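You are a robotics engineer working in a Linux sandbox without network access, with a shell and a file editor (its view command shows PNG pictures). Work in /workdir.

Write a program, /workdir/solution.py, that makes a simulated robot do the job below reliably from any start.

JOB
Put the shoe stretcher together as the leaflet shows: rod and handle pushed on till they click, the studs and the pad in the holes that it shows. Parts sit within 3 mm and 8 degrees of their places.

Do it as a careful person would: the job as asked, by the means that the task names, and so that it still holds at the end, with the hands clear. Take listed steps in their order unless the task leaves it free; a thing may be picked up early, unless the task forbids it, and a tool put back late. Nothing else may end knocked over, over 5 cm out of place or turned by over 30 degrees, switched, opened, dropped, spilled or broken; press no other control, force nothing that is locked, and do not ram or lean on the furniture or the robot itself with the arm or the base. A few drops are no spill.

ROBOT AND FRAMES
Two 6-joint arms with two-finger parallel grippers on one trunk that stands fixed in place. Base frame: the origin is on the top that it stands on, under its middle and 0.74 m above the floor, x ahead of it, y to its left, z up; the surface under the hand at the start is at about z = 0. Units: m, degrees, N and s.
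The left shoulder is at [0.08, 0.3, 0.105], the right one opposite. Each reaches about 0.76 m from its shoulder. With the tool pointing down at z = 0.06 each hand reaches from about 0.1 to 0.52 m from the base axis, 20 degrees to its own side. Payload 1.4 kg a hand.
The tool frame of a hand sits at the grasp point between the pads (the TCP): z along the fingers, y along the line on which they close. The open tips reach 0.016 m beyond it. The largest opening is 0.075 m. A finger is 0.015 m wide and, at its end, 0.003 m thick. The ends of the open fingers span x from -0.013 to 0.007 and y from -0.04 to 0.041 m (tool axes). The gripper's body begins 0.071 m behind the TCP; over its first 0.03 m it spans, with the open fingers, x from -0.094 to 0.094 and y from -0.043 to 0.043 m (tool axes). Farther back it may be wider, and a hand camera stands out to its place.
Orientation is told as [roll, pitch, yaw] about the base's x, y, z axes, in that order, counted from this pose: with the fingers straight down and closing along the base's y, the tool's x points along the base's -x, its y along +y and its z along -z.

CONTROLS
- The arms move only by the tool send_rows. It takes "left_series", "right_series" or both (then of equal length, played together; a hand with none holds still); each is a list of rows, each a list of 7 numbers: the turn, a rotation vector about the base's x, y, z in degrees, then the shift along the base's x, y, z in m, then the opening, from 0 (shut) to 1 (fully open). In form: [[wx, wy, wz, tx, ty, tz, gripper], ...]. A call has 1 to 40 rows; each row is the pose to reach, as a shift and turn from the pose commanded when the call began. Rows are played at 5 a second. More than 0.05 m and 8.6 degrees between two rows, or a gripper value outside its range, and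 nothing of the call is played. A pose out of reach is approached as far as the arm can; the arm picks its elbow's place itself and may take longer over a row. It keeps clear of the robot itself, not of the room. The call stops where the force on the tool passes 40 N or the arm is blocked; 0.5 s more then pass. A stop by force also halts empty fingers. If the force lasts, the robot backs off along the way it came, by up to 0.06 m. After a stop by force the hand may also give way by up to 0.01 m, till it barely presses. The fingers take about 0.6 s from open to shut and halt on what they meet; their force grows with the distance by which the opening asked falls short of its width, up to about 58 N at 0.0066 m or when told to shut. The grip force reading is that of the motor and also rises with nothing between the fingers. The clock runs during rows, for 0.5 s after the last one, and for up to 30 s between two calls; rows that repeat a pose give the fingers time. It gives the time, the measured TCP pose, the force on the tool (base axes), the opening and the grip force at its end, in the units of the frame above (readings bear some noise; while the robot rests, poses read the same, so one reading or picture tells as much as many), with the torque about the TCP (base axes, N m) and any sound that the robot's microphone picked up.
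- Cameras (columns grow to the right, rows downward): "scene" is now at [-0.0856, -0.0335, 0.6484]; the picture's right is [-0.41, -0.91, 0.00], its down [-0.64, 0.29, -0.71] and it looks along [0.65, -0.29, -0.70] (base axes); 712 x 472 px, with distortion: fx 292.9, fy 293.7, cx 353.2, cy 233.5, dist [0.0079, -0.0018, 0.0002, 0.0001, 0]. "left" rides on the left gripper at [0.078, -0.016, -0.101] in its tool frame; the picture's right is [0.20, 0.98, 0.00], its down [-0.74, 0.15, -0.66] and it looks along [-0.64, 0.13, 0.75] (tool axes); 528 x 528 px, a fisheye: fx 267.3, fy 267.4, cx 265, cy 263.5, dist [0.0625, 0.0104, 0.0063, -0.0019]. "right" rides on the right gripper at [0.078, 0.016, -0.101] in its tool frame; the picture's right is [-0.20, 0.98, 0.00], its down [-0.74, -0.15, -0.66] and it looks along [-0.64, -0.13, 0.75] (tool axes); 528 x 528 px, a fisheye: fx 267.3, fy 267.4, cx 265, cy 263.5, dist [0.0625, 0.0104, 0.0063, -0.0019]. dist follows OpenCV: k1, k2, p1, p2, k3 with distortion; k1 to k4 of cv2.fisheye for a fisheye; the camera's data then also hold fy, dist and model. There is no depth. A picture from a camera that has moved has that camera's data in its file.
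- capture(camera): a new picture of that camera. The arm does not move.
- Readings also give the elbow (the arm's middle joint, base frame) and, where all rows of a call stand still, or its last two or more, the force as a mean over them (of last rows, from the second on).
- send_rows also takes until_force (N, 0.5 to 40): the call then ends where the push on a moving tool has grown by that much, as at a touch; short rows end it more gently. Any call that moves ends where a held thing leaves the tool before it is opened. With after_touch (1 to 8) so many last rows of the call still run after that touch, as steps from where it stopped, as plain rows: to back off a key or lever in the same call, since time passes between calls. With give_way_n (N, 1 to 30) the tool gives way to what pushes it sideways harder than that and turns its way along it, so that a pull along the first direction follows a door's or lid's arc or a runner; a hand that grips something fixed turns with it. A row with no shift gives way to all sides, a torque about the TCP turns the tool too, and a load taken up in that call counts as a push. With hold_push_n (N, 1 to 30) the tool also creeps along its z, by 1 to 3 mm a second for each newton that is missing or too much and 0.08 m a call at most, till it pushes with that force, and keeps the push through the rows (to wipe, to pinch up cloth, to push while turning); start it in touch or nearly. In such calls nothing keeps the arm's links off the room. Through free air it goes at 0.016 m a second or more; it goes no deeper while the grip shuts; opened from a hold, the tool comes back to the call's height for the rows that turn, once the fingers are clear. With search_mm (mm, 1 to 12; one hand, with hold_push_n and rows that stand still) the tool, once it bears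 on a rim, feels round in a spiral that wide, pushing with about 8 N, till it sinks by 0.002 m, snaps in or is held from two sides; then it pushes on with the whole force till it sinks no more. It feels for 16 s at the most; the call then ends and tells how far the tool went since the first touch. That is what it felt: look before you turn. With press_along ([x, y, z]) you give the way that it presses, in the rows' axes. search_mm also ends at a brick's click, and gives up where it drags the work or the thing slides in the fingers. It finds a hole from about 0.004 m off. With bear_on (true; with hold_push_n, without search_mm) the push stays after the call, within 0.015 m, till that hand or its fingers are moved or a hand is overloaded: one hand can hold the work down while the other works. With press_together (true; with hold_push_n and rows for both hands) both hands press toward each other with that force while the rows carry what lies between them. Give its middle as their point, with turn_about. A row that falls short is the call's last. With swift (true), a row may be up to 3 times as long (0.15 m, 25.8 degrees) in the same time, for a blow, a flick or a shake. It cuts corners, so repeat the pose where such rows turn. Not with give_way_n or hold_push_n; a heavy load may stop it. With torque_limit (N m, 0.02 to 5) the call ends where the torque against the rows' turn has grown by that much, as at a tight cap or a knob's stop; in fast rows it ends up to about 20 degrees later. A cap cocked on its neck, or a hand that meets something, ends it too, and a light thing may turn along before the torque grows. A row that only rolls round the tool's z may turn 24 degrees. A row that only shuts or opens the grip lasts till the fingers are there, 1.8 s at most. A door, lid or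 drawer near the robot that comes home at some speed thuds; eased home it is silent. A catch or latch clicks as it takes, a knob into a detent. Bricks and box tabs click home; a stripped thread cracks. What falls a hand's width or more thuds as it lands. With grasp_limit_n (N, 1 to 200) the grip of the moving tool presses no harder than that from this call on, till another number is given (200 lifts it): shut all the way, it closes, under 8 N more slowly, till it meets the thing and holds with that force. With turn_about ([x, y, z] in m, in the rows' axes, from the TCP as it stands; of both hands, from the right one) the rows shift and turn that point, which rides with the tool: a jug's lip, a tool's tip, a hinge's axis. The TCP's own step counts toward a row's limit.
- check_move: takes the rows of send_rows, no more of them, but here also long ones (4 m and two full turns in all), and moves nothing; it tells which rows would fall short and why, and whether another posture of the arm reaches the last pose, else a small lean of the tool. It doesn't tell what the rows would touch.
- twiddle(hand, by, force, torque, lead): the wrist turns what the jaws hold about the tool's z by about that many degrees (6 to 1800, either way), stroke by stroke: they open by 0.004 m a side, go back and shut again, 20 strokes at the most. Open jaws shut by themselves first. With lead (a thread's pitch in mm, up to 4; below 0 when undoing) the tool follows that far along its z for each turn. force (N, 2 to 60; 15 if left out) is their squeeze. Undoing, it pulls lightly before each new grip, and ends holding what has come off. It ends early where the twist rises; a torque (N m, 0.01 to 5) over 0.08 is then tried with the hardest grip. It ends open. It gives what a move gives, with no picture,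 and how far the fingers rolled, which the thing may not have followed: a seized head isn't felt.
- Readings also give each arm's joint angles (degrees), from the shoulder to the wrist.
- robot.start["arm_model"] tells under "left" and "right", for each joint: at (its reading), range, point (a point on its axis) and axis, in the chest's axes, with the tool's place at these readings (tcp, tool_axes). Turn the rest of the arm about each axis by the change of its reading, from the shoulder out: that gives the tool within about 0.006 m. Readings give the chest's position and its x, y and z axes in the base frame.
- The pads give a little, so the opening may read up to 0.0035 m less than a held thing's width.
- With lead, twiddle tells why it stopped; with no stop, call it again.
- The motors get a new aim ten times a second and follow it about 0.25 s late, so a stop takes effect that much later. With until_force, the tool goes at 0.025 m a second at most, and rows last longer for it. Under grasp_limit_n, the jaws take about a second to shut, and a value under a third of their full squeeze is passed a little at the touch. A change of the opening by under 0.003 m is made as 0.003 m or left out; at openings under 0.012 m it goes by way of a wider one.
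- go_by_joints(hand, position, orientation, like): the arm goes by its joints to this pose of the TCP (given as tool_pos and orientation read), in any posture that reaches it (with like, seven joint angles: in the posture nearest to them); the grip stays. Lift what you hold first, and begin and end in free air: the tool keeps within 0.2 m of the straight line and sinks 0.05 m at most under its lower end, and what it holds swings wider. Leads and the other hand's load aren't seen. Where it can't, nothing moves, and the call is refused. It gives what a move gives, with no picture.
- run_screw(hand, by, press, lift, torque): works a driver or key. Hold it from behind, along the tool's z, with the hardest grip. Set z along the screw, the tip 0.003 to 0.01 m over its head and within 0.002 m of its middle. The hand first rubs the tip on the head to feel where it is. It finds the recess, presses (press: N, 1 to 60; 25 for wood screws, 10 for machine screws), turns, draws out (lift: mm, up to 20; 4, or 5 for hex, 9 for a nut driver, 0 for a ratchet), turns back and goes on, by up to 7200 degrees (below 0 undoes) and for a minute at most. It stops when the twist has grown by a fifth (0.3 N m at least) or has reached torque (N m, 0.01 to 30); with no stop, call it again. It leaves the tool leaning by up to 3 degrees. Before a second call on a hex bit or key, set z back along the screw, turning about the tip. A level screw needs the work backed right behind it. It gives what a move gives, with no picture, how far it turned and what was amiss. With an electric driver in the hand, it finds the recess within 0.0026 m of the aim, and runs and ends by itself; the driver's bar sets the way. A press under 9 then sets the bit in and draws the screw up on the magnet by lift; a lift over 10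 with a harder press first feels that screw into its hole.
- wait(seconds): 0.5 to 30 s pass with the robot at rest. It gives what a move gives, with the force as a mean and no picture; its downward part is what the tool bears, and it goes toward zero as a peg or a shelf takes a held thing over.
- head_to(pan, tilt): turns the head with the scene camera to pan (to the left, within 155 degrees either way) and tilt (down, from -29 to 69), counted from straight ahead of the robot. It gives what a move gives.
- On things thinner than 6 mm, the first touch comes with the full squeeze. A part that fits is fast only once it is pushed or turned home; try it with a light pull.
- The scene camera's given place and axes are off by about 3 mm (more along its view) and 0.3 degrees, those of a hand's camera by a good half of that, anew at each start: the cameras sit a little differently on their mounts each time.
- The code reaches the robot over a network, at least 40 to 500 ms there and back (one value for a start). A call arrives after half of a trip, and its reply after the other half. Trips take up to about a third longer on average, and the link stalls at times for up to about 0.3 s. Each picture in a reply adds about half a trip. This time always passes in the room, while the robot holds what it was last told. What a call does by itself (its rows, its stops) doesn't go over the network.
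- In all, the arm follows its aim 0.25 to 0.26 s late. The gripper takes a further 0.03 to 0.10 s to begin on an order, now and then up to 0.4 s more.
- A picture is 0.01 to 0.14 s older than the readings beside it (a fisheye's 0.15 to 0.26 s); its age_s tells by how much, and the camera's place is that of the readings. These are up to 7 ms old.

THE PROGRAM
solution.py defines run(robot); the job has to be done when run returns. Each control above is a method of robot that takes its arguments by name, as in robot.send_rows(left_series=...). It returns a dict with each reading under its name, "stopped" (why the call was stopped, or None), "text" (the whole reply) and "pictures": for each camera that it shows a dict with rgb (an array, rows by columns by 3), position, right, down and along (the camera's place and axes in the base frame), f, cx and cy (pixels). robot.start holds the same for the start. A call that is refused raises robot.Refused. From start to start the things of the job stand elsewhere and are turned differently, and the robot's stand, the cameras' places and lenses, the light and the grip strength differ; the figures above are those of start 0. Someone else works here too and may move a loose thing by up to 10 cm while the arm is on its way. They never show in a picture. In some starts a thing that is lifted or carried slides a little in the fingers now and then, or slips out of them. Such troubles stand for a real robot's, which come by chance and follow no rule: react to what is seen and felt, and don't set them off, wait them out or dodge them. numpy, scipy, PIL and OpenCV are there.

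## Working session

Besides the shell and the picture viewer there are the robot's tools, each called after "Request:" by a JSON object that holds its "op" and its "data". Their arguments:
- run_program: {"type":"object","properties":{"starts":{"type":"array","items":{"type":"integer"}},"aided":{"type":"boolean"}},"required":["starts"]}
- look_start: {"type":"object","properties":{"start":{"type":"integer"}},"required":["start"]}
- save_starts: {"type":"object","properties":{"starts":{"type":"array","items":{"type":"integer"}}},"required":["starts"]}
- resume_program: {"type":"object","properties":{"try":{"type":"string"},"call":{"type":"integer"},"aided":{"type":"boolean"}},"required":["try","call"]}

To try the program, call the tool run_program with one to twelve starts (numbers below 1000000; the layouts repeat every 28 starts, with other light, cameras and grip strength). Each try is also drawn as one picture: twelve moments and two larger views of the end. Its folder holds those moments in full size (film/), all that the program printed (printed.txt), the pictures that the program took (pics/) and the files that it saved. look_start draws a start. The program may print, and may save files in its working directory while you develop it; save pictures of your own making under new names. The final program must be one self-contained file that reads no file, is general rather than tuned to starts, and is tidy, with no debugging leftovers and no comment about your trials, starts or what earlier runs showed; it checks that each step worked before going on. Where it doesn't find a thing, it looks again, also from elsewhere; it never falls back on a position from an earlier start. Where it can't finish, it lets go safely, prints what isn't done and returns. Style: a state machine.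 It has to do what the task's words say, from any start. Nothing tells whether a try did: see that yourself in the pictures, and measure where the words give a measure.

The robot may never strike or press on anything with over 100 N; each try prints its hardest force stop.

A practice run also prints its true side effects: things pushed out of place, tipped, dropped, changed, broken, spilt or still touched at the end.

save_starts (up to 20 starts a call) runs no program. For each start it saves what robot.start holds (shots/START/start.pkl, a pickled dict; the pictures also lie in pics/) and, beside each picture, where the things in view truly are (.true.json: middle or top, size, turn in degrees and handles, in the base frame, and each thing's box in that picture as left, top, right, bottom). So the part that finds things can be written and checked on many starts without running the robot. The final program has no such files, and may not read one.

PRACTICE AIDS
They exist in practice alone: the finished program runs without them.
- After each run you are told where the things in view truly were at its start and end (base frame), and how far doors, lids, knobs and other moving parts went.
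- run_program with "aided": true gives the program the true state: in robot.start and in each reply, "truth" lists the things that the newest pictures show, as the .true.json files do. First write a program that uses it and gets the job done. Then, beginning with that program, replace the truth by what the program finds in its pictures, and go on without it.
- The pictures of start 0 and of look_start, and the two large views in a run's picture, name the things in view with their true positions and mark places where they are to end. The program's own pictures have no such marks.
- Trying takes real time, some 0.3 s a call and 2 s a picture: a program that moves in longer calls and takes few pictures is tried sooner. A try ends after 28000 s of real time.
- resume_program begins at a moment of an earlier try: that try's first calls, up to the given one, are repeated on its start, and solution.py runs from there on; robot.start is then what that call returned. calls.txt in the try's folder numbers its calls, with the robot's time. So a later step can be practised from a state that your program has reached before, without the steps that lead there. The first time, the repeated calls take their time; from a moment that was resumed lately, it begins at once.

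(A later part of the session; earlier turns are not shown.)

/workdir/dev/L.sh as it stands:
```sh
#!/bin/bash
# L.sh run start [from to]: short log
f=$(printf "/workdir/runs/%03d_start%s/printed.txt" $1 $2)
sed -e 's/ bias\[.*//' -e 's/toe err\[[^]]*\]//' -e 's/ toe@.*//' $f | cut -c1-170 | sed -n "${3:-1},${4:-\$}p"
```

```bash
cd /workdir && python3 dev/m.py 26/9 18 19 20 21 && cat dev/m.py dev/load.py dev/t46.py
```

```text
import sys,glob,cv2,numpy as np
sys.path.insert(0,'/workdir/dev')
from common import mont,lab
from common import rundir
run=rundir(sys.argv[1])
ids=[int(a) for a in sys.argv[2:]]
n=1 if len(ids)==1 else 2 if len(ids)<=4 else 3 if len(ids)<=9 else 4
size={1:1056,2:800,3:560,4:420}[n]
ims=[]
for i in ids:
    im=cv2.imread(run+'/o%03d.jpg'%i);k=size/im.shape[1]
    ims.append(lab(cv2.resize(im,None,fx=k,fy=k,interpolation=cv2.INTER_AREA),i))
mont(ims,n,'/workdir/v/a.png')
import sys,glob,pickle,json,time,os
sys.path.insert(0,'/workdir/dev')
for _f in ['/workdir/src/%s.py'%f for f in ['a_geometry','b_shapes','b2_parts','b3_parts','c_vision','c2_search','d_motion','e_plan','e2_eyes','f_job']]: os.path.exists(_f) and exec(compile(open(_f).read(),_f,'exec'))
from common import pk,bgr,mont,lab,crop,get,rundir
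from common import load as load_start
np.set_printoptions(suppress=True,linewidth=200,precision=2)
def overlay(w,pic,names=None,k=2,show=('rack',)):
    im=cv2.resize(np.ascontiguousarray(pic.raw[...,::-1].astype(np.uint8)),None,fx=k,fy=k,interpolation=cv2.INTER_CUBIC)
    cam=w.camera_pose(pic)
    for o in w.outlines(pic,names or [b.name for b in w.known()]+['left','right']):
        off,sure=w.measure(pic,o,np.zeros((len(o.points),len(w.cov))),2.5)
        for p,a,s in zip(pic.pixels(carry(inverse(cam),o.points)),off,sure):
            cv2.circle(im,tuple(int(round(v*k+(k-1)/2)) for v in p),1 if k>1 else 0,(0,255,0) if s>0 and abs(a)<1 else (0,255,255) if s>0 else (255,128,0) if s<0 else (0,0,255),-1)
    for n,so,P in w.placed_solids(pic.camera):
        if so.colour is None and n in show:
            for p in pic.pixels(carry(inverse(cam)@P,so.outline(carry(inverse(P),cam[:3,3]),.008)[0])):cv2.circle(im,tuple(int(round(v*k+(k-1)/2)) for v in p),0,(255,0,255),-1)
    return im[::-1,::-1] if pic.fisheye else im

def seed(w,truth):
    b=get(truth,'board');w.place('board',None,shift(*b['centre'][:2],.009)@turn(EZ*b['yaw']*DEG),[0,0,.5*DEG,3*MM,3*MM,0])
    flat=[.1*DEG,.1*DEG,1*DEG,1*MM,1*MM,.1*MM]
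    w.place('rack','board',shift(0,-.09,0),flat);w.place('toe','board',shift(-.069,.0405,.024),flat)
    h=get(truth,'heel');w.place('heel',None,shift(*h['centre'][:2],.033)@turn(EZ*h['yaw']*DEG)@shift(-.0275,0,0),[0]*6);w.attach('heel','board');w.place('heel','board',w.bodies['heel'].local,np.array(flat)*[1,1,2,2,2,1])
    s=[.5*DEG]*3+[1*MM,1*MM,.5*MM]
    w.place('rod','rack',shift(-.0865,-.009,.024),s);w.place('spacer','rack',shift(.115,-.009,.026),s);w.place('handle','rack',shift(.222,.015,.025),s)
    for i,u in enumerate((-.26,-.212,-.164)):w.place('stud%d'%(i+1),'rack',shift(u,-.03,.0235)@UP,s)
    w.place('pad','rack',shift(-.235,.03,.0235)@UP,s)
exec(open('/workdir/dev/load.py').read())
first=pickle.load(open('/workdir/shots/0/start.pkl','rb'))
def world_at(f):
    d=pickle.load(open(f,'rb'));w=World(first);w.restore(d['after']);w.joints=d['joints'];w.mount=d['mount']
    return w,Picture(d['camera'],d['reply']['pictures'][d['camera']])
if __name__=='__main__':
  ims=[]
  S=[Solid(carry(UP,lathe([(0,42),(30,42)],24))),Solid(carry(UP,lathe([(30,35),(85,35)],24))),Solid(carry(UP,lathe([(85,20),(600,20)],24)))]
  for f in ['runs/025_start13/p104.pkl','runs/025_start1/p085.pkl']:
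    w,pic=world_at(f);cam=w.camera_pose(pic);print(cam[:3,3])
    im=cv2.resize(np.ascontiguousarray(pic.raw[...,::-1].astype(np.uint8)),None,fx=3,fy=3,interpolation=cv2.INTER_CUBIC)
    im=np.clip((im/255.)**.7*255,0,255).astype(np.uint8)
    for so in S:
        for p in pic.pixels(carry(inverse(cam),so.outline(cam[:3,3],.01)[0])):cv2.circle(im,tuple(int(v*3+1) for v in p),1,(255,0,255),-1)
    ims.append(im[::-1,::-1][:1100,:600])
  cv2.imwrite('v/a.png',np.hstack(ims))
```

View /workdir/v/a.png

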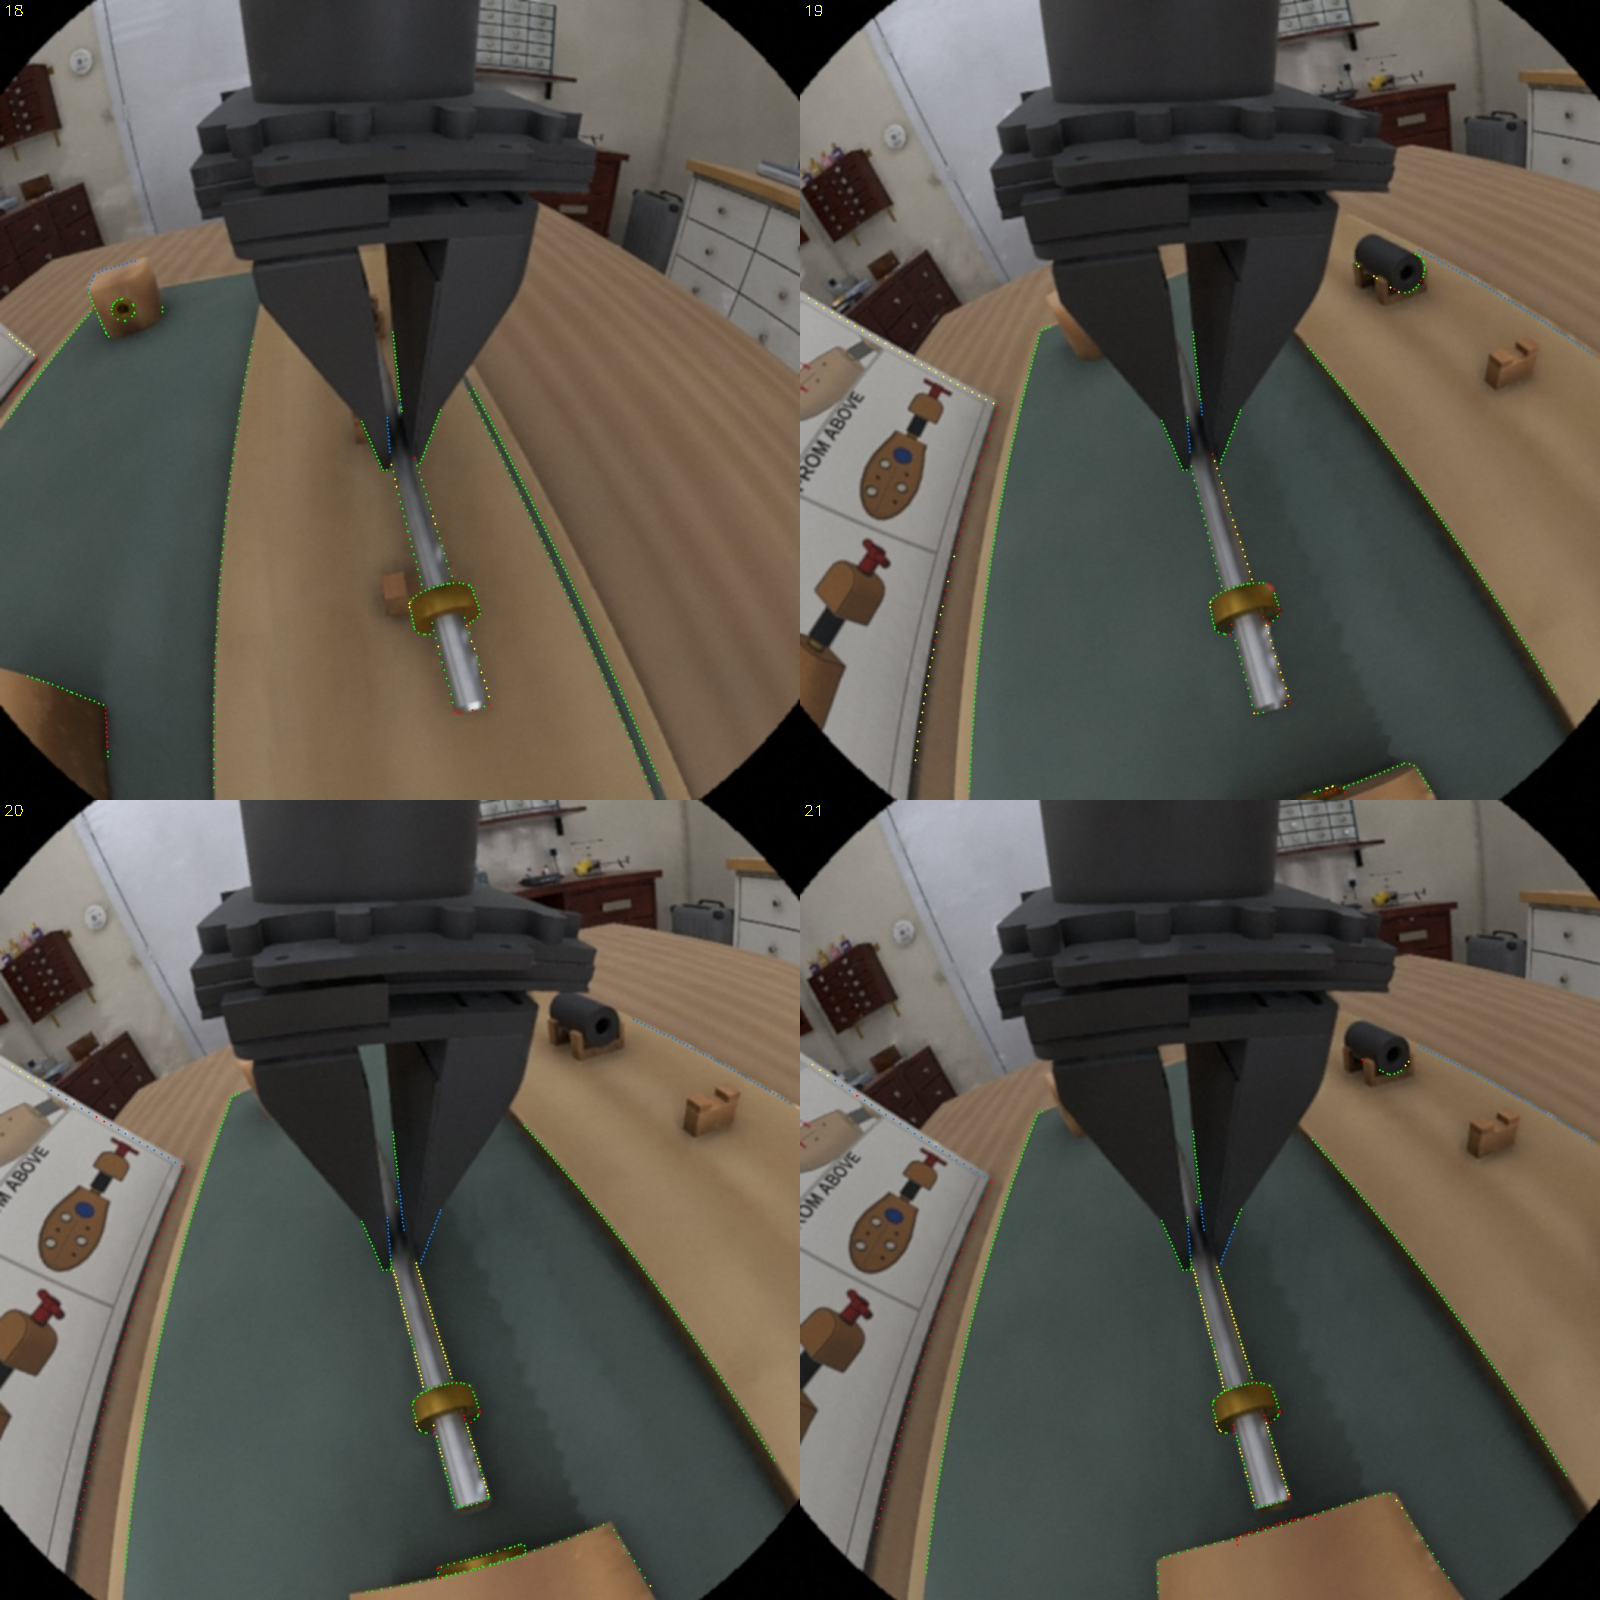

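```bash
cd /workdir && grep -n "" runs/026_start9/printed.txt | sed -n '111,$p' | cut -c1-200 | sed -e 's/ bias\[.*//' | grep -v exert | head -50
```

```text
111:  look 66 [138] l | rod err[-7.6 4.3 10. ] toe err[0.8 1. 0. ] off[4.8 0. 0. ] tilt[-0. 0.] toe@[-49.1 45.2] 2.7
112:  look 67 [141] l | rod err[-7.8 4.2 10. ] toe err[0.6 0.9 0. ] off[4.8 -0. 0. ] tilt[-0. 0.] toe@[-49.3 45.1] 2.8
113:TAKE rod [call 141, 729 s, clock 382]
114:   followed toe [ 0.   0.  -3.5  0.1  1.1  0. ]
115:  look 68 [144] r rod 0.62/72 | rod err[-7.9 -2.4 10. ] toe err[0.3 6.3 0. ] off[4.8 0.1 0.1] tilt[-0.1 -0. ] toe@[-49.3 43.9] -2.2
116:   followed toe [0.  0.  3.1 1.  0.4 0. ]
117:  look 69 [146] r toe 0.73/109 rod 0.34/44 | rod err[-7.7 0.9 9.8] toe err[2. 1.8 0. ] off[3.6 -0.2 0. ] tilt[-0.6 -0.1] toe@[-47.9 44.2] 1.4
118:  look 70 [148] r rod 0.00/33 | rod err[-7.9 1. 9.8] toe err[2. 1.8 0. ] off[3.3 -0.3 0. ] tilt[-0.7 -0.2] toe@[-47.9 44.3] 1.5
119:  look 71 [150] r toe 0.72/101 rod 0.00/20 | rod err[-8. 1.1 9.8] toe err[2. 1.8 0. ] off[3.2 -0.3 -0. ] tilt[-0.7 -0.2] toe@[-47.9 44.5] 1.6
120:  TROUBLE the fingers did not close on the rod
121:   closed 0.0 for 8.0
122:RECOVER rod [call 151, 758 s, clock 405]
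123:CHOOSE rod [call 153, 762 s, clock 408]
124:PLAN rod [call 153, 762 s, clock 408]
125:   plan cost 5.1
126:      right c 1.9 g 0.0 [80.  0.  0.] tilt 48 q [ -1  11 126  -6   7  52] at [-68.5  43.9] yaw 2
127:      right c 1.9 g 0.0 [80.  0.  0.] tilt 48 q [ -1  11 126  -6   7  52] at [-68.5  43.9] yaw 2
128:MAKE_ROOM rod [call 153, 763 s, clock 408]
129:TAKE rod [call 153, 763 s, clock 408]
130:   followed toe [ 0.   0.   2.7 -0.9  2.1  0. ]
131:  look 72 [156] r rod 0.44/52 | rod err[-12.2 -1.1 10.1] toe err[0.1 1.2 0. ] off[3.1 0. 0. ] tilt[0.1 0. ] toe@[-49.3 46.7] 4.4
132:  TROUBLE the rod is not where it was
133:   closed 26.0 for 8.0
134:RECOVER rod [call 156, 769 s, clock 413]
135:CHOOSE rod [call 157, 775 s, clock 416]
136:FIND rod [call 157, 775 s, clock 416]
137:  look 73 [158] s board 0.41/86 heel 0.61/18 rod 0.92/13 LOST['rod'] | rod err[-12.3 -2.7 10.1] toe err[-0.2 4.7 0. ]
138:  look 74 [161] r toe 0.37/131 rod 0.08/114 LOST['rod', 'toe'] | rod err[-11.1 -2.9 10. ] toe err[0.1 4.7 0. ]
139:  search rod True err[1.7 14. -9.4] 75 [161] r toe 0.37/131 rod 0.08/114 LOST['toe'] | rod err[1.7 14. -9.4] toe err[0.2 4.7 0. ]
140:CHOOSE rod [call 161, 794 s, clock 429]
141:FIND rod [call 161, 794 s, clock 429]
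142:   followed rod [ -0.    0.1   2.2   0.3 -11.3  -0. ]
143:  look 76 [162] s board 0.39/87 rod 0.87/15 | rod err[1.3 5.3 -9.4] toe err[0.1 4.6 0. ]
144:  look 77 [166] r rod 1.00/14 | rod err[0.7 5.2 -9.2] toe err[0. 4.5 0. ]
145:CHOOSE rod [call 166, 809 s, clock 444]
146:PLAN rod [call 166, 809 s, clock 444]
147:   plan cost 6.6
148:      right c 0.6 g 1.1 [50.  0.  0.] tilt 7 q [ 1 44 65 66  3 40] at [-53.7  51.1] yaw 7
149:      right c 2.8 g 1.1 [50.  0.  0.] tilt 18 q [-3 27 90 46 -6 42] at [-68.6  44.7] yaw 5
150:MAKE_ROOM rod [call 166, 811 s, clock 444]
151:  look 78 [170] l | rod err[0.9 5.2 -9.2] toe err[0.6 1.4 0. ] off[15.1 4.2 -15.3] tilt[-0.8 -3.2] toe@[-47.7 47.6] 8.0
152:  look 79 [172] l | rod err[0.8 5.1 -9.2] toe err[0.6 1.4 0. ] off[15.1 4. -15.3] tilt[-0.9 -3.2] toe@[-47.7 47.9] 8.1
153:  look 80 [174] l | rod err[0.7 5.1 -9.2] toe err[0.5 1.4 0. ] off[15.1 4. -15.3] tilt[-1. -3.2] toe@[-47.7 47.9] 8.1
154:  look 81 [176] l toe 0.75/118 stud1 0.55/11 | rod err[1. 5.2 -9.2] toe err[0.7 1.5 0. ] off[15.1 3.9 -15.3] tilt[-1. -3.2] toe@[-47.7 48. ] 8.2
155:  look 82 [179] l toe 0.72/129 | rod err[0.9 5.1 -9.2] toe err[0.4 1.4 0. ] off[15.3 3.7 -15.3] tilt[-1.1 -3.2] toe@[-47.9 48.2] 8.3
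156:TAKE rod [call 179, 840 s, clock 473]
157:  look 83 [182] r rod 0.75/110 | rod err[-0.2 1. -8. ] toe err[1.1 1.5 0. ] off[13.5 -1.9 -15.1] tilt[-0. -2.3] toe@[-47.3 48.3] 8.3
158:  look 84 [184] r rod 0.72/110 | rod err[-0.2 1. -7.9] toe err[1.1 1.5 0. ] off[13.5 -1.7 -15.1] tilt[-0.2 -2.3] toe@[-47.3 48.3] 8.3
159:   followed rod [-0.   0.  -0.2 10.9  1.7  0. ]
160:  look 85 [186] r rod 0.79/123 | rod err[10.8 0.8 -7.9] toe err[1.1 1.5 0. ] off[24.4 -1.5 -15. ] tilt[-0.4 -2.3] toe@[-47.3 48.3] 8.3
```

```bash
cd /workdir && dev/L.sh 26 25 | grep -n "" | grep -vE 'exert' | awk '/CHOOSE heel/{f=1} f' | grep -vE '^[0-9]+:  look' | cut -c1-150 | head -120
```

```text
135:CHOOSE heel [call 158, 647 s, clock 385]
136:PLAN heel [call 158, 647 s, clock 385]
137:   plan cost 6.5
138:      left c 0.0 g 0.0 [24.  0. 12.] tilt 55 q [-23  68  28  38 -35 -26] at [305.4  55.2] yaw 129
139:      left c 1.7 g 0.0 [24.  0. 12.] tilt 56 q [-17  -6 142  -9  13  11] at [-7.1 83.7] yaw 75
140:      left c 0.3 g 0.2 [10.  0.  2.] tilt 10 q [-23  26  89  68 -12 -97] at [-7.1 83.7] yaw 75
141:      left c 0.3 g 0.2 [10.  0.  2.] tilt 10 q [-32  29  85  60  -8 -31] at [-28.1  42.5] yaw 1
142:MAKE_ROOM heel [call 158, 648 s, clock 385]
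143:PUT_DOWN heel [call 158, 648 s, clock 385]
144:   [159] send_rows !! stopped in row 7 (left hand): the held thing left the tool; the commanded pose is now the measured one
145:  TROUBLE stopped in row 7 (left hand): the held thing left the tool; the commanded pose is now the measured one
146:RECOVER heel [call 159, 653 s, clock 387]
147:CHOOSE heel [call 161, 657 s, clock 391]
148:FIND heel [call 161, 657 s, clock 391]
151:  search heel True err[8. -0.9 -0.1] 65 [164] l heel 0.00/57 | heel err[8. -0.9 -0.1] 
152:CHOOSE heel [call 164, 665 s, clock 394]
153:PLAN heel [call 164, 665 s, clock 394]
154:   plan cost 19.8
155:      left c 1.0 g 1.7 [27.2  0.  11. ] tilt 50 q [-15  51  65  17   4   6] at [249.1  53.4] yaw 67
156:      left c 0.7 g 1.7 [27.2  0.  11. ] tilt 40 q [ -11   52   63   58   37 -103] at [157.2  29. ] yaw 180
157:      right c 2.5 g 1.7 [27.2  0.  11. ] tilt 55 q [ 27  61  41  47 -46 -47] at [157.2  29. ] yaw 180
158:      right c 1.0 g 1.7 [27.2  0.  11. ] tilt 55 q [43 50 67 11 -1  0] at [148.6  80. ] yaw 135
159:      left c 0.5 g 0.5 [27.2  0.  11. ] tilt 35 q [-35  44  75  56 -37 103] at [148.6  80. ] yaw 135
160:      left c 1.0 g 0.5 [27.2  0.  11. ] tilt 55 q [-35  29  94  45 -56 -71] at [ 50.7 129.3] yaw -45
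161:      left c 0.1 g 0.0 [20.  0.  2.] tilt 20 q [-18  30  85  50   7  27] at [ 50.7 129.3] yaw -45
162:      left c 0.1 g 0.0 [20.  0.  2.] tilt 20 q [-34  22  96  48 -14 -32] at [-27.8  42.5] yaw 1
163:MAKE_ROOM heel [call 164, 679 s, clock 394]
164:TAKE heel [call 164, 679 s, clock 394]
170:   closed 54.3 for 54.5
171:PLAN heel [call 176, 724 s, clock 435]
172:   plan cost 17.2
173:      left c 0.0 g 0.0 [27.2  0.  11. ] tilt 47 q [-16  51  61  23   2   5] at [246.   55.1] yaw 69
174:      left c 0.8 g 0.0 [27.2  0.  11. ] tilt 40 q [ -11   53   61   60   37 -102] at [157.2  29. ] yaw 180
175:      right c 2.5 g 1.7 [27.2  0.  11. ] tilt 55 q [ 27  61  41  47 -46 -47] at [157.2  29. ] yaw 180
176:      right c 1.0 g 1.7 [27.2  0.  11. ] tilt 55 q [43 50 67 11 -1  0] at [148.6  80. ] yaw 135
177:      left c 0.5 g 0.5 [27.2  0.  11. ] tilt 35 q [-35  44  75  56 -37 103] at [148.6  80. ] yaw 135
178:      left c 1.0 g 0.5 [27.2  0.  11. ] tilt 55 q [-35  29  94  45 -56 -71] at [ 50.7 129.3] yaw -45
179:      left c 0.1 g 0.0 [20.  0.  2.] tilt 20 q [-18  30  85  50   7  27] at [ 50.7 129.3] yaw -45
180:      left c 0.1 g 0.0 [20.  0.  2.] tilt 20 q [-34  22  95  48 -14 -32] at [-27.8  42.5] yaw 1
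181:MAKE_ROOM heel [call 176, 737 s, clock 435]
182:PUT_DOWN heel [call 176, 737 s, clock 435]
186:CHOOSE heel [call 185, 828 s, clock 470]
187:PLAN heel [call 185, 828 s, clock 470]
188:   plan cost 13.4
189:      right c 2.4 g 1.7 [27.2  0.  11. ] tilt 55 q [ 28  60  42  46 -45 -45] at [156.8  29.5] yaw 179
190:      right c 1.0 g 1.7 [27.2  0.  11. ] tilt 55 q [43 50 67 11 -1  0] at [148.6  80. ] yaw 135
191:      left c 0.5 g 0.5 [27.2  0.  11. ] tilt 35 q [-35  44  75  56 -37 103] at [148.6  80. ] yaw 135
192:      left c 1.0 g 0.5 [27.2  0.  11. ] tilt 55 q [-35  29  94  44 -57 -71] at [ 50.7 129.3] yaw -45
193:      left c 0.1 g 0.0 [20.  0.  2.] tilt 20 q [-18  29  85  49   7  27] at [ 50.7 129.3] yaw -45
194:      left c 0.1 g 0.0 [20.  0.  2.] tilt 20 q [-34  22  96  47 -14 -31] at [-28.   41.8] yaw 1
195:MAKE_ROOM heel [call 185, 836 s, clock 470]
196:TAKE heel [call 190, 862 s, clock 494]
202:   closed 53.8 for 54.5
203:PLAN heel [call 203, 895 s, clock 524]
204:   plan cost 14.1
205:      right c 0.0 g 0.0 [27.2  0.  11. ] tilt 55 q [ 28  60  40  49 -45 -44] at [154.   27.4] yaw 179
206:      right c 1.0 g 0.0 [27.2  0.  11. ] tilt 56 q [43 50 67 10 -1  1] at [148.6  80. ] yaw 135
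207:      left c 0.5 g 0.5 [27.2  0.  11. ] tilt 35 q [-35  44  75  56 -37 103] at [148.6  80. ] yaw 135
208:      left c 1.0 g 0.5 [27.2  0.  11. ] tilt 55 q [-35  29  94  44 -56 -71] at [ 50.7 129.3] yaw -45
209:      left c 0.0 g 0.0 [20.  0.  2.] tilt 10 q [-20  39  69  65   2  26] at [ 50.7 129.3] yaw -45
210:      left c 0.0 g 0.0 [20.  0.  2.] tilt 10 q [-22  24  92  62 -12 -66] at [-19.3  90.7] yaw 45
211:      right c 0.5 g 0.0 [20.  0.  2.] tilt 40 q [54 43 71 30  7  9] at [-19.3  90.7] yaw 45
212:      right c 1.4 g 0.0 [20.  0.  2.] tilt 40 q [56 41 71 45 33 50] at [-28.5  41.4] yaw 0
213:MAKE_ROOM heel [call 203, 910 s, clock 524]
214:PUT_DOWN heel [call 203, 910 s, clock 524]
216:   followed toe [-0.   0.  -3.2 -0.   5.5  0. ]
219:CHOOSE heel [call 211, 968 s, clock 557]
220:FIND heel [call 211, 968 s, clock 557]
223:  search heel True err[-53.6 -151. 7.4] 84 [214] r heel 0.42/92 | heel err[-53.6 -151. 7.4] 
224:CHOOSE heel [call 214, 980 s, clock 560]
225:PLAN heel [call 214, 980 s, clock 560]
226:   plan cost 5.6
227:      left c 1.0 g 0.5 [27.2  0.  11. ] tilt 40 q [ -20   38   86   42   35 -114] at [ 38.6 -50.1] yaw 0
228:      left c 0.8 g 0.5 [27.2  0.  11. ] tilt 50 q [-33  29  91  47 -51 -70] at [ 50.7 129.3] yaw -45
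229:      left c 0.1 g 0.0 [20.  0.  2.] tilt 20 q [-18  30  85  50   7  27] at [ 50.7 129.3] yaw -45
230:      left c 0.1 g 0.0 [20.  0.  2.] tilt 20 q [-34  22  95  48 -13 -31] at [-28.   41.1] yaw 0
231:MAKE_ROOM heel [call 214, 984 s, clock 560]
232:TAKE heel [call 216, 995 s, clock 579]
234:  TROUBLE the heel is not where it was
235:   closed 72.2 for 54.5
236:RECOVER heel [call 221, 1007 s, clock 594]
237:CHOOSE heel [call 221, 1007 s, clock 594]
238:FIND heel [call 221, 1007 s, clock 594]
241:  search heel True err[9.7 -0.4 0.1] 88 [224] l | heel err[9.7 -0.4 0.1] 
242:CHOOSE heel [call 224, 1021 s, clock 601]
243:PLAN heel [call 224, 1021 s, clock 601]
244:   plan cost 13.7
245:      left c 0.4 g 0.5 [27.2  0.  11. ] tilt 20 q [-29  47  63  66 -22 108] at [148.8  81.5] yaw 136
246:      left c 0.1 g 0.5 [27.2  0.  11. ] tilt 20 q [ -9  27  95  63  18 -82] at [-26.6 116.1] yaw -15
247:      left c 0.2 g 0.5 [27.2  0.  11. ] tilt 10 q [-23  25  91  68 -12 -97] at [-26.6 116.1] yaw -15
248:      left c 0.0 g 0.5 [27.2  0.  11. ] tilt 10 q [-19  38  72  63  -1  12] at [ 82.8 134.1] yaw -120
249:      left c 0.9 g 0.5 [27.2  0.  11. ] tilt 50 q [-15   9 127  -3   9  11] at [ 82.8 134.1] yaw -120
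250:      left c 0.7 g 0.5 [27.2  0.  11. ] tilt 40 q [ -10   52   63   61   37 -101] at [102.7  30. ] yaw -0
251:      left c 0.3 g 0.2 [30.  0.  2.] tilt 30 q [-28  43  65  46 -16 -23] at [102.7  30. ] yaw -0
252:      left c 0.3 g 0.2 [30.  0.  2.] tilt 30 q [-36  17 105  35 -19 -31] at [-27.9  41.2] yaw 0
253:MAKE_ROOM heel [call 224, 1033 s, clock 601]
254:TAKE heel [call 224, 1033 s, clock 601]
260:   closed 54.3 for 54.5
261:PLAN heel [call 237, 1077 s, clock 645]
262:   plan cost 12.9
263:      left c 0.0 g 0.0 [27.2  0.  11. ] tilt 19 q [-28  47  56  74 -21 109] at [147.3  81.8] yaw 135
264:      left c 0.1 g 0.0 [27.2  0.  11. ] tilt 21 q [-37  27  95  63 -23  84] at [24.1 97.2] yaw 150
265:      left c 0.2 g 0.5 [27.2  0.  11. ] tilt 10 q [-23  25  90  68   8  99] at [24.1 97.2] yaw 150
266:      left c 0.0 g 0.5 [27.2  0.  11. ] tilt 10 q [-20  37  72  63  -1  12] at [ 82.8 134.1] yaw -120
267:      left c 0.9 g 0.5 [27.2  0.  11. ] tilt 50 q [-15   8 128  -3   9  11] at [ 82.8 134.1] yaw -120
268:      left c 0.8 g 0.5 [27.2  0.  11. ] tilt 40 q [ -10   52   61   62   37 -101] at [102.7  30. ] yaw -0
269:      left c 0.3 g 0.2 [30.  0.  2.] tilt 30 q [-28  43  65  46 -16 -23] at [102.7  30. ] yaw -0
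270:      left c 0.3 g 0.2 [30.  0.  2.] tilt 30 q [-36  17 105  35 -20 -31] at [-28.1  41.3] yaw 0
271:MAKE_ROOM heel [call 237, 1096 s, clock 645]
272:PUT_DOWN heel [call 237, 1096 s, clock 645]
273:   followed handle [ 0.  -0.   2.2 -0.  -1.7 -0. ]
277:CHOOSE heel [call 245, 1149 s, clock 682]
278:PLAN heel [call 245, 1149 s, clock 682]
279:   plan cost 9.9
280:      left c 0.3 g 0.5 [27.2  0.  11. ] tilt 10 q [-23  26  89  69   7  99] at [25.4 96.3] yaw 150
281:      left c 0.0 g 0.5 [27.2  0.  11. ] tilt 10 q [-20  37  72  63  -1  12] at [ 82.8 134.1] yaw -120
282:      left c 0.9 g 0.5 [27.2  0.  11. ] tilt 50 q [-16   8 128  -3   9  11] at [ 82.8 134.1] yaw -120
283:      left c 0.8 g 0.5 [27.2  0.  11. ] tilt 40 q [ -10   52   61   62   37 -100] at [102.7  30. ] yaw -0
284:      left c 0.3 g 0.2 [30.  0.  2.] tilt 30 q [-28  43  65  46 -16 -23] at [102.7  30. ] yaw -0
285:      left c 0.3 g 0.2 [30.  0.  2.] tilt 30 q [-36  17 105  35 -20 -31] at [-28.1  41.4] yaw 0
```

```bash
cd /workdir && dev/L.sh 26 25 100 150 | grep -v exert; dev/L.sh 26 25 214 224; cat dev/t19.py
```

```text
  look 46 [122] l spacer 0.97/35 | spacer err[9.3 -1.4 0. ]  off[122.3 -0.2 1.1] tilt[-0.5 -0.2]
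  look 47 [124] l spacer 0.97/34 | spacer err[10. -0.8 -0.6]  off[123. 0.1 -2.6] tilt[0.1 -0.1]
  look 48 [126] l spacer 0.97/33 | spacer err[9.1 -1.8 0.3]  off[123.3 1.5 -1.7] tilt[0.1 -0.1]
  look 49 [128] l spacer 0.97/35 | spacer err[9.7 -0.8 -0. ]  off[122.6 -1.1 -1. ] tilt[-0. -0.1]
ENGAGE spacer [call 128, 473 s, clock 312]
  look 50 [130] l spacer 0.97/36 | spacer err[9.2 -1.4 -0.2]  off[105.2 -0.3 0.8] tilt[-0.1 0.1]
SEAT spacer [call 130, 489 s, clock 318]
  look 51 [132] l spacer 0.97/34 | spacer err[9.6 -1. 0.1]  off[70.5 0.2 0.2] tilt[-0.2 -0.2]
  look 52 [134] l spacer 0.97/35 | spacer err[9.5 -1.5 0.1]  off[34.9 -0.1 0. ] tilt[-0.2 0.1]
  look 53 [136] l spacer 0.95/21 | spacer err[9.5 -1.2 0.1]  off[3.4 0.2 0.1] tilt[-0.6 0.2]
  look 54 [139] l spacer 1.00/22 | spacer err[8.8 -1.5 0.2]  off[1.4 0.1 0.3] tilt[-0.6 -0.3]
LET_GO spacer [call 139, 555 s, clock 342]
CHECK spacer [call 141, 564 s, clock 347]
  look 55 [142] l spacer 1.00/51 | spacer err[9.7 -1.2 1. ]  off[1.2 -0. -0. ] tilt[-0. -0.]
CHOOSE spacer [call 142, 566 s, clock 347]
PLAN heel [call 142, 566 s, clock 347]
   plan cost 12.7
      left c 3.0 g 4.2 [24.  0. 12.] tilt 55 q [-23  66  33  36 -34 -26] at [304.9  54.6] yaw 128
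      left c 1.7 g 4.2 [24.  0. 12.] tilt 55 q [-18  -5 143  -9  12  11] at [-7.1 83.7] yaw 75
      left c 0.3 g 0.2 [10.  0.  2.] tilt 10 q [-24  26  90  68 -12 -98] at [-7.1 83.7] yaw 75
      left c 0.3 g 0.2 [10.  0.  2.] tilt 10 q [-32  29  86  60  -8 -32] at [-27.4  42.4] yaw 1
MAKE_ROOM heel [call 142, 567 s, clock 347]
TAKE heel [call 142, 567 s, clock 347]
  look 56 [145] l heel 0.84/129 | heel err[10.5 -0.4 -0. ]  miss[-0.4 -3.1 -68. ]
  look 57 [147] l heel 0.69/93 | heel err[10.5 -0.5 0. ]  miss[-1.4 1.6 -35. ]
  look 58 [149] l heel 0.70/103 | heel err[10.5 -0.5 0.1]  miss[-2.9 0.1 -19.8]
  look 59 [151] l heel 0.63/114 | heel err[10.8 -0.7 0. ]  miss[-1.6 0.9 -1.6]
  look 60 [153] l heel 0.62/113 | heel err[10.9 -0.7 -0. ]  miss[4.8 1.5 2.9]
  look 61 [155] l heel 0.60/114 | heel err[10.9 -0.6 -0. ]  miss[3.3 -1.8 1.4]
  look 62 [157] l heel 0.58/117 | heel err[10.9 -0.7 -0. ]  miss[-1.8 1.8 -1. ]
  TROUBLE the left hand can't reach its goal
   closed 59.8 for 52.0
RECOVER heel [call 158, 647 s, clock 385]
CHOOSE heel [call 158, 647 s, clock 385]
PLAN heel [call 158, 647 s, clock 385]
   plan cost 6.5
      left c 0.0 g 0.0 [24.  0. 12.] tilt 55 q [-23  68  28  38 -35 -26] at [305.4  55.2] yaw 129
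      left c 1.7 g 0.0 [24.  0. 12.] tilt 56 q [-17  -6 142  -9  13  11] at [-7.1 83.7] yaw 75
      left c 0.3 g 0.2 [10.  0.  2.] tilt 10 q [-23  26  89  68 -12 -97] at [-7.1 83.7] yaw 75
      left c 0.3 g 0.2 [10.  0.  2.] tilt 10 q [-32  29  85  60  -8 -31] at [-28.1  42.5] yaw 1
MAKE_ROOM heel [call 158, 648 s, clock 385]
PUT_DOWN heel [call 158, 648 s, clock 385]
   [159] send_rows !! stopped in row 7 (left hand): the held thing left the tool; the commanded pose is now the measured one
  TROUBLE stopped in row 7 (left hand): the held thing left the tool; the commanded pose is now the measured one
RECOVER heel [call 159, 653 s, clock 387]
CHOOSE heel [call 161, 657 s, clock 391]
FIND heel [call 161, 657 s, clock 391]
  look 63 [162] s board 0.73/150 heel 0.06/17 LOST['heel'] | heel err[-51. 4. 42.] 
  look 64 [164] l heel 0.00/57 LOST['heel'] | heel err[-50.6 2.8 42.6] 
PUT_DOWN heel [call 203, 910 s, clock 524]
  look 79 [205] r heel 0.70/66 | heel err[8.8 -0.7 -0.3] 
   followed toe [-0.   0.  -3.2 -0.   5.5  0. ]
  look 80 [207] r rack 0.52/29 heel 0.29/117 LOST['heel'] | heel err[10.1 -0.1 -0.2] 
  look 81 [211] r heel 0.63/115 LOST['heel'] | heel err[12.3 -0.1 0.2]  miss[-2.1 1.5 -58.7]
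CHOOSE heel [call 211, 968 s, clock 557]
FIND heel [call 211, 968 s, clock 557]
  look 82 [212] s board 0.74/187 heel 0.80/20 LOST['heel'] | heel err[12.3 -0.1 0.2] 
  look 83 [214] r heel 0.42/92 LOST['heel'] | heel err[12.3 -0.2 0.2] 
  search heel True err[-53.6 -151. 7.4] 84 [214] r heel 0.42/92 | heel err[-53.6 -151. 7.4] 
CHOOSE heel [call 214, 980 s, clock 560]
exec(open('dev/load.py').read())
def truth_world(s):
    d,t=load_start(s)
    for c in ('left','right'):
        for x in json.load(open(f'shots/{s}/pics/000_{c}.true.json'))['things']:
            if not get(t,x['name']): t.append(x)
    w=World(d)
    if not get(t,'heel'): print(s,'no heel');return None
    seed(w,t);l=get(t,'leaflet')
    w.place('leaflet',None,shift(*l['centre'][:2],0)@turn(EZ*l['yaw']*DEG) if l else w.pose('board')@shift(0,.29,-.009),[0]*6)
    return w
def describe(w,side,tool):
    q=w.joints_for(side,tool);z=tool[:3,2]
    return 'tilt%3.0f q%s'%(math.acos(-z[2])/DEG,np.round(q/DEG).astype(int))
if __name__=='__main__':
  for s in map(int,sys.argv[1:]) if sys.argv[1:] else range(28):
    w=truth_world(s)
    if w is None: continue
    if s in (4,7,12,14): b=w.bodies['board'];b.local=b.local@shift(-float(os.environ.get('PULL',0.09)),0,0)
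    B=w.pose('board');t0=time.time()
    row=['== %d yaw %.0f heel %.0f:'%(s,heading(B[:3,0])/DEG,heading(w.relative('heel','board')[:3,0])/DEG)]
    for n in PARTS:
        t1=time.time();p=Planner(w,n);leg=p.first_leg()
        row.append('%s %.1f %s (%.0fs)'%(n,p.cost,''.join(p.holds[e[2]][0][0] for e in p.entries[::2]) if leg else '-',time.time()-t1))
        if leg and n in os.environ.get('SHOW',''):
            for tb,pl,h in p.entries:
                side,g=p.holds[h];rel=inverse(B)@tb.poses[pl]
                print('   ',n,side,'c %.1f'%tb.costs[pl,h],'g %.1f'%g.cost,g.point/MM,describe(w,side,tb.poses[pl]@g.tool),'at',rel[:2,3],'yaw %.0f'%(heading(rel[:3,0])/DEG))
            if p.forks[side] is not None: print('      fork',describe(w,OTHER[side],w.pose('toe')@p.forks[side]))
        w.place(n,'toe',PARTS[n].seat,[0]*6)
    print(' '.join(row),flush=True)
```

```bash
cd /workdir && python3 dev/m.py 26/25 56 62 79 80 81 82 83 84 86
```

```text
(no output)
```

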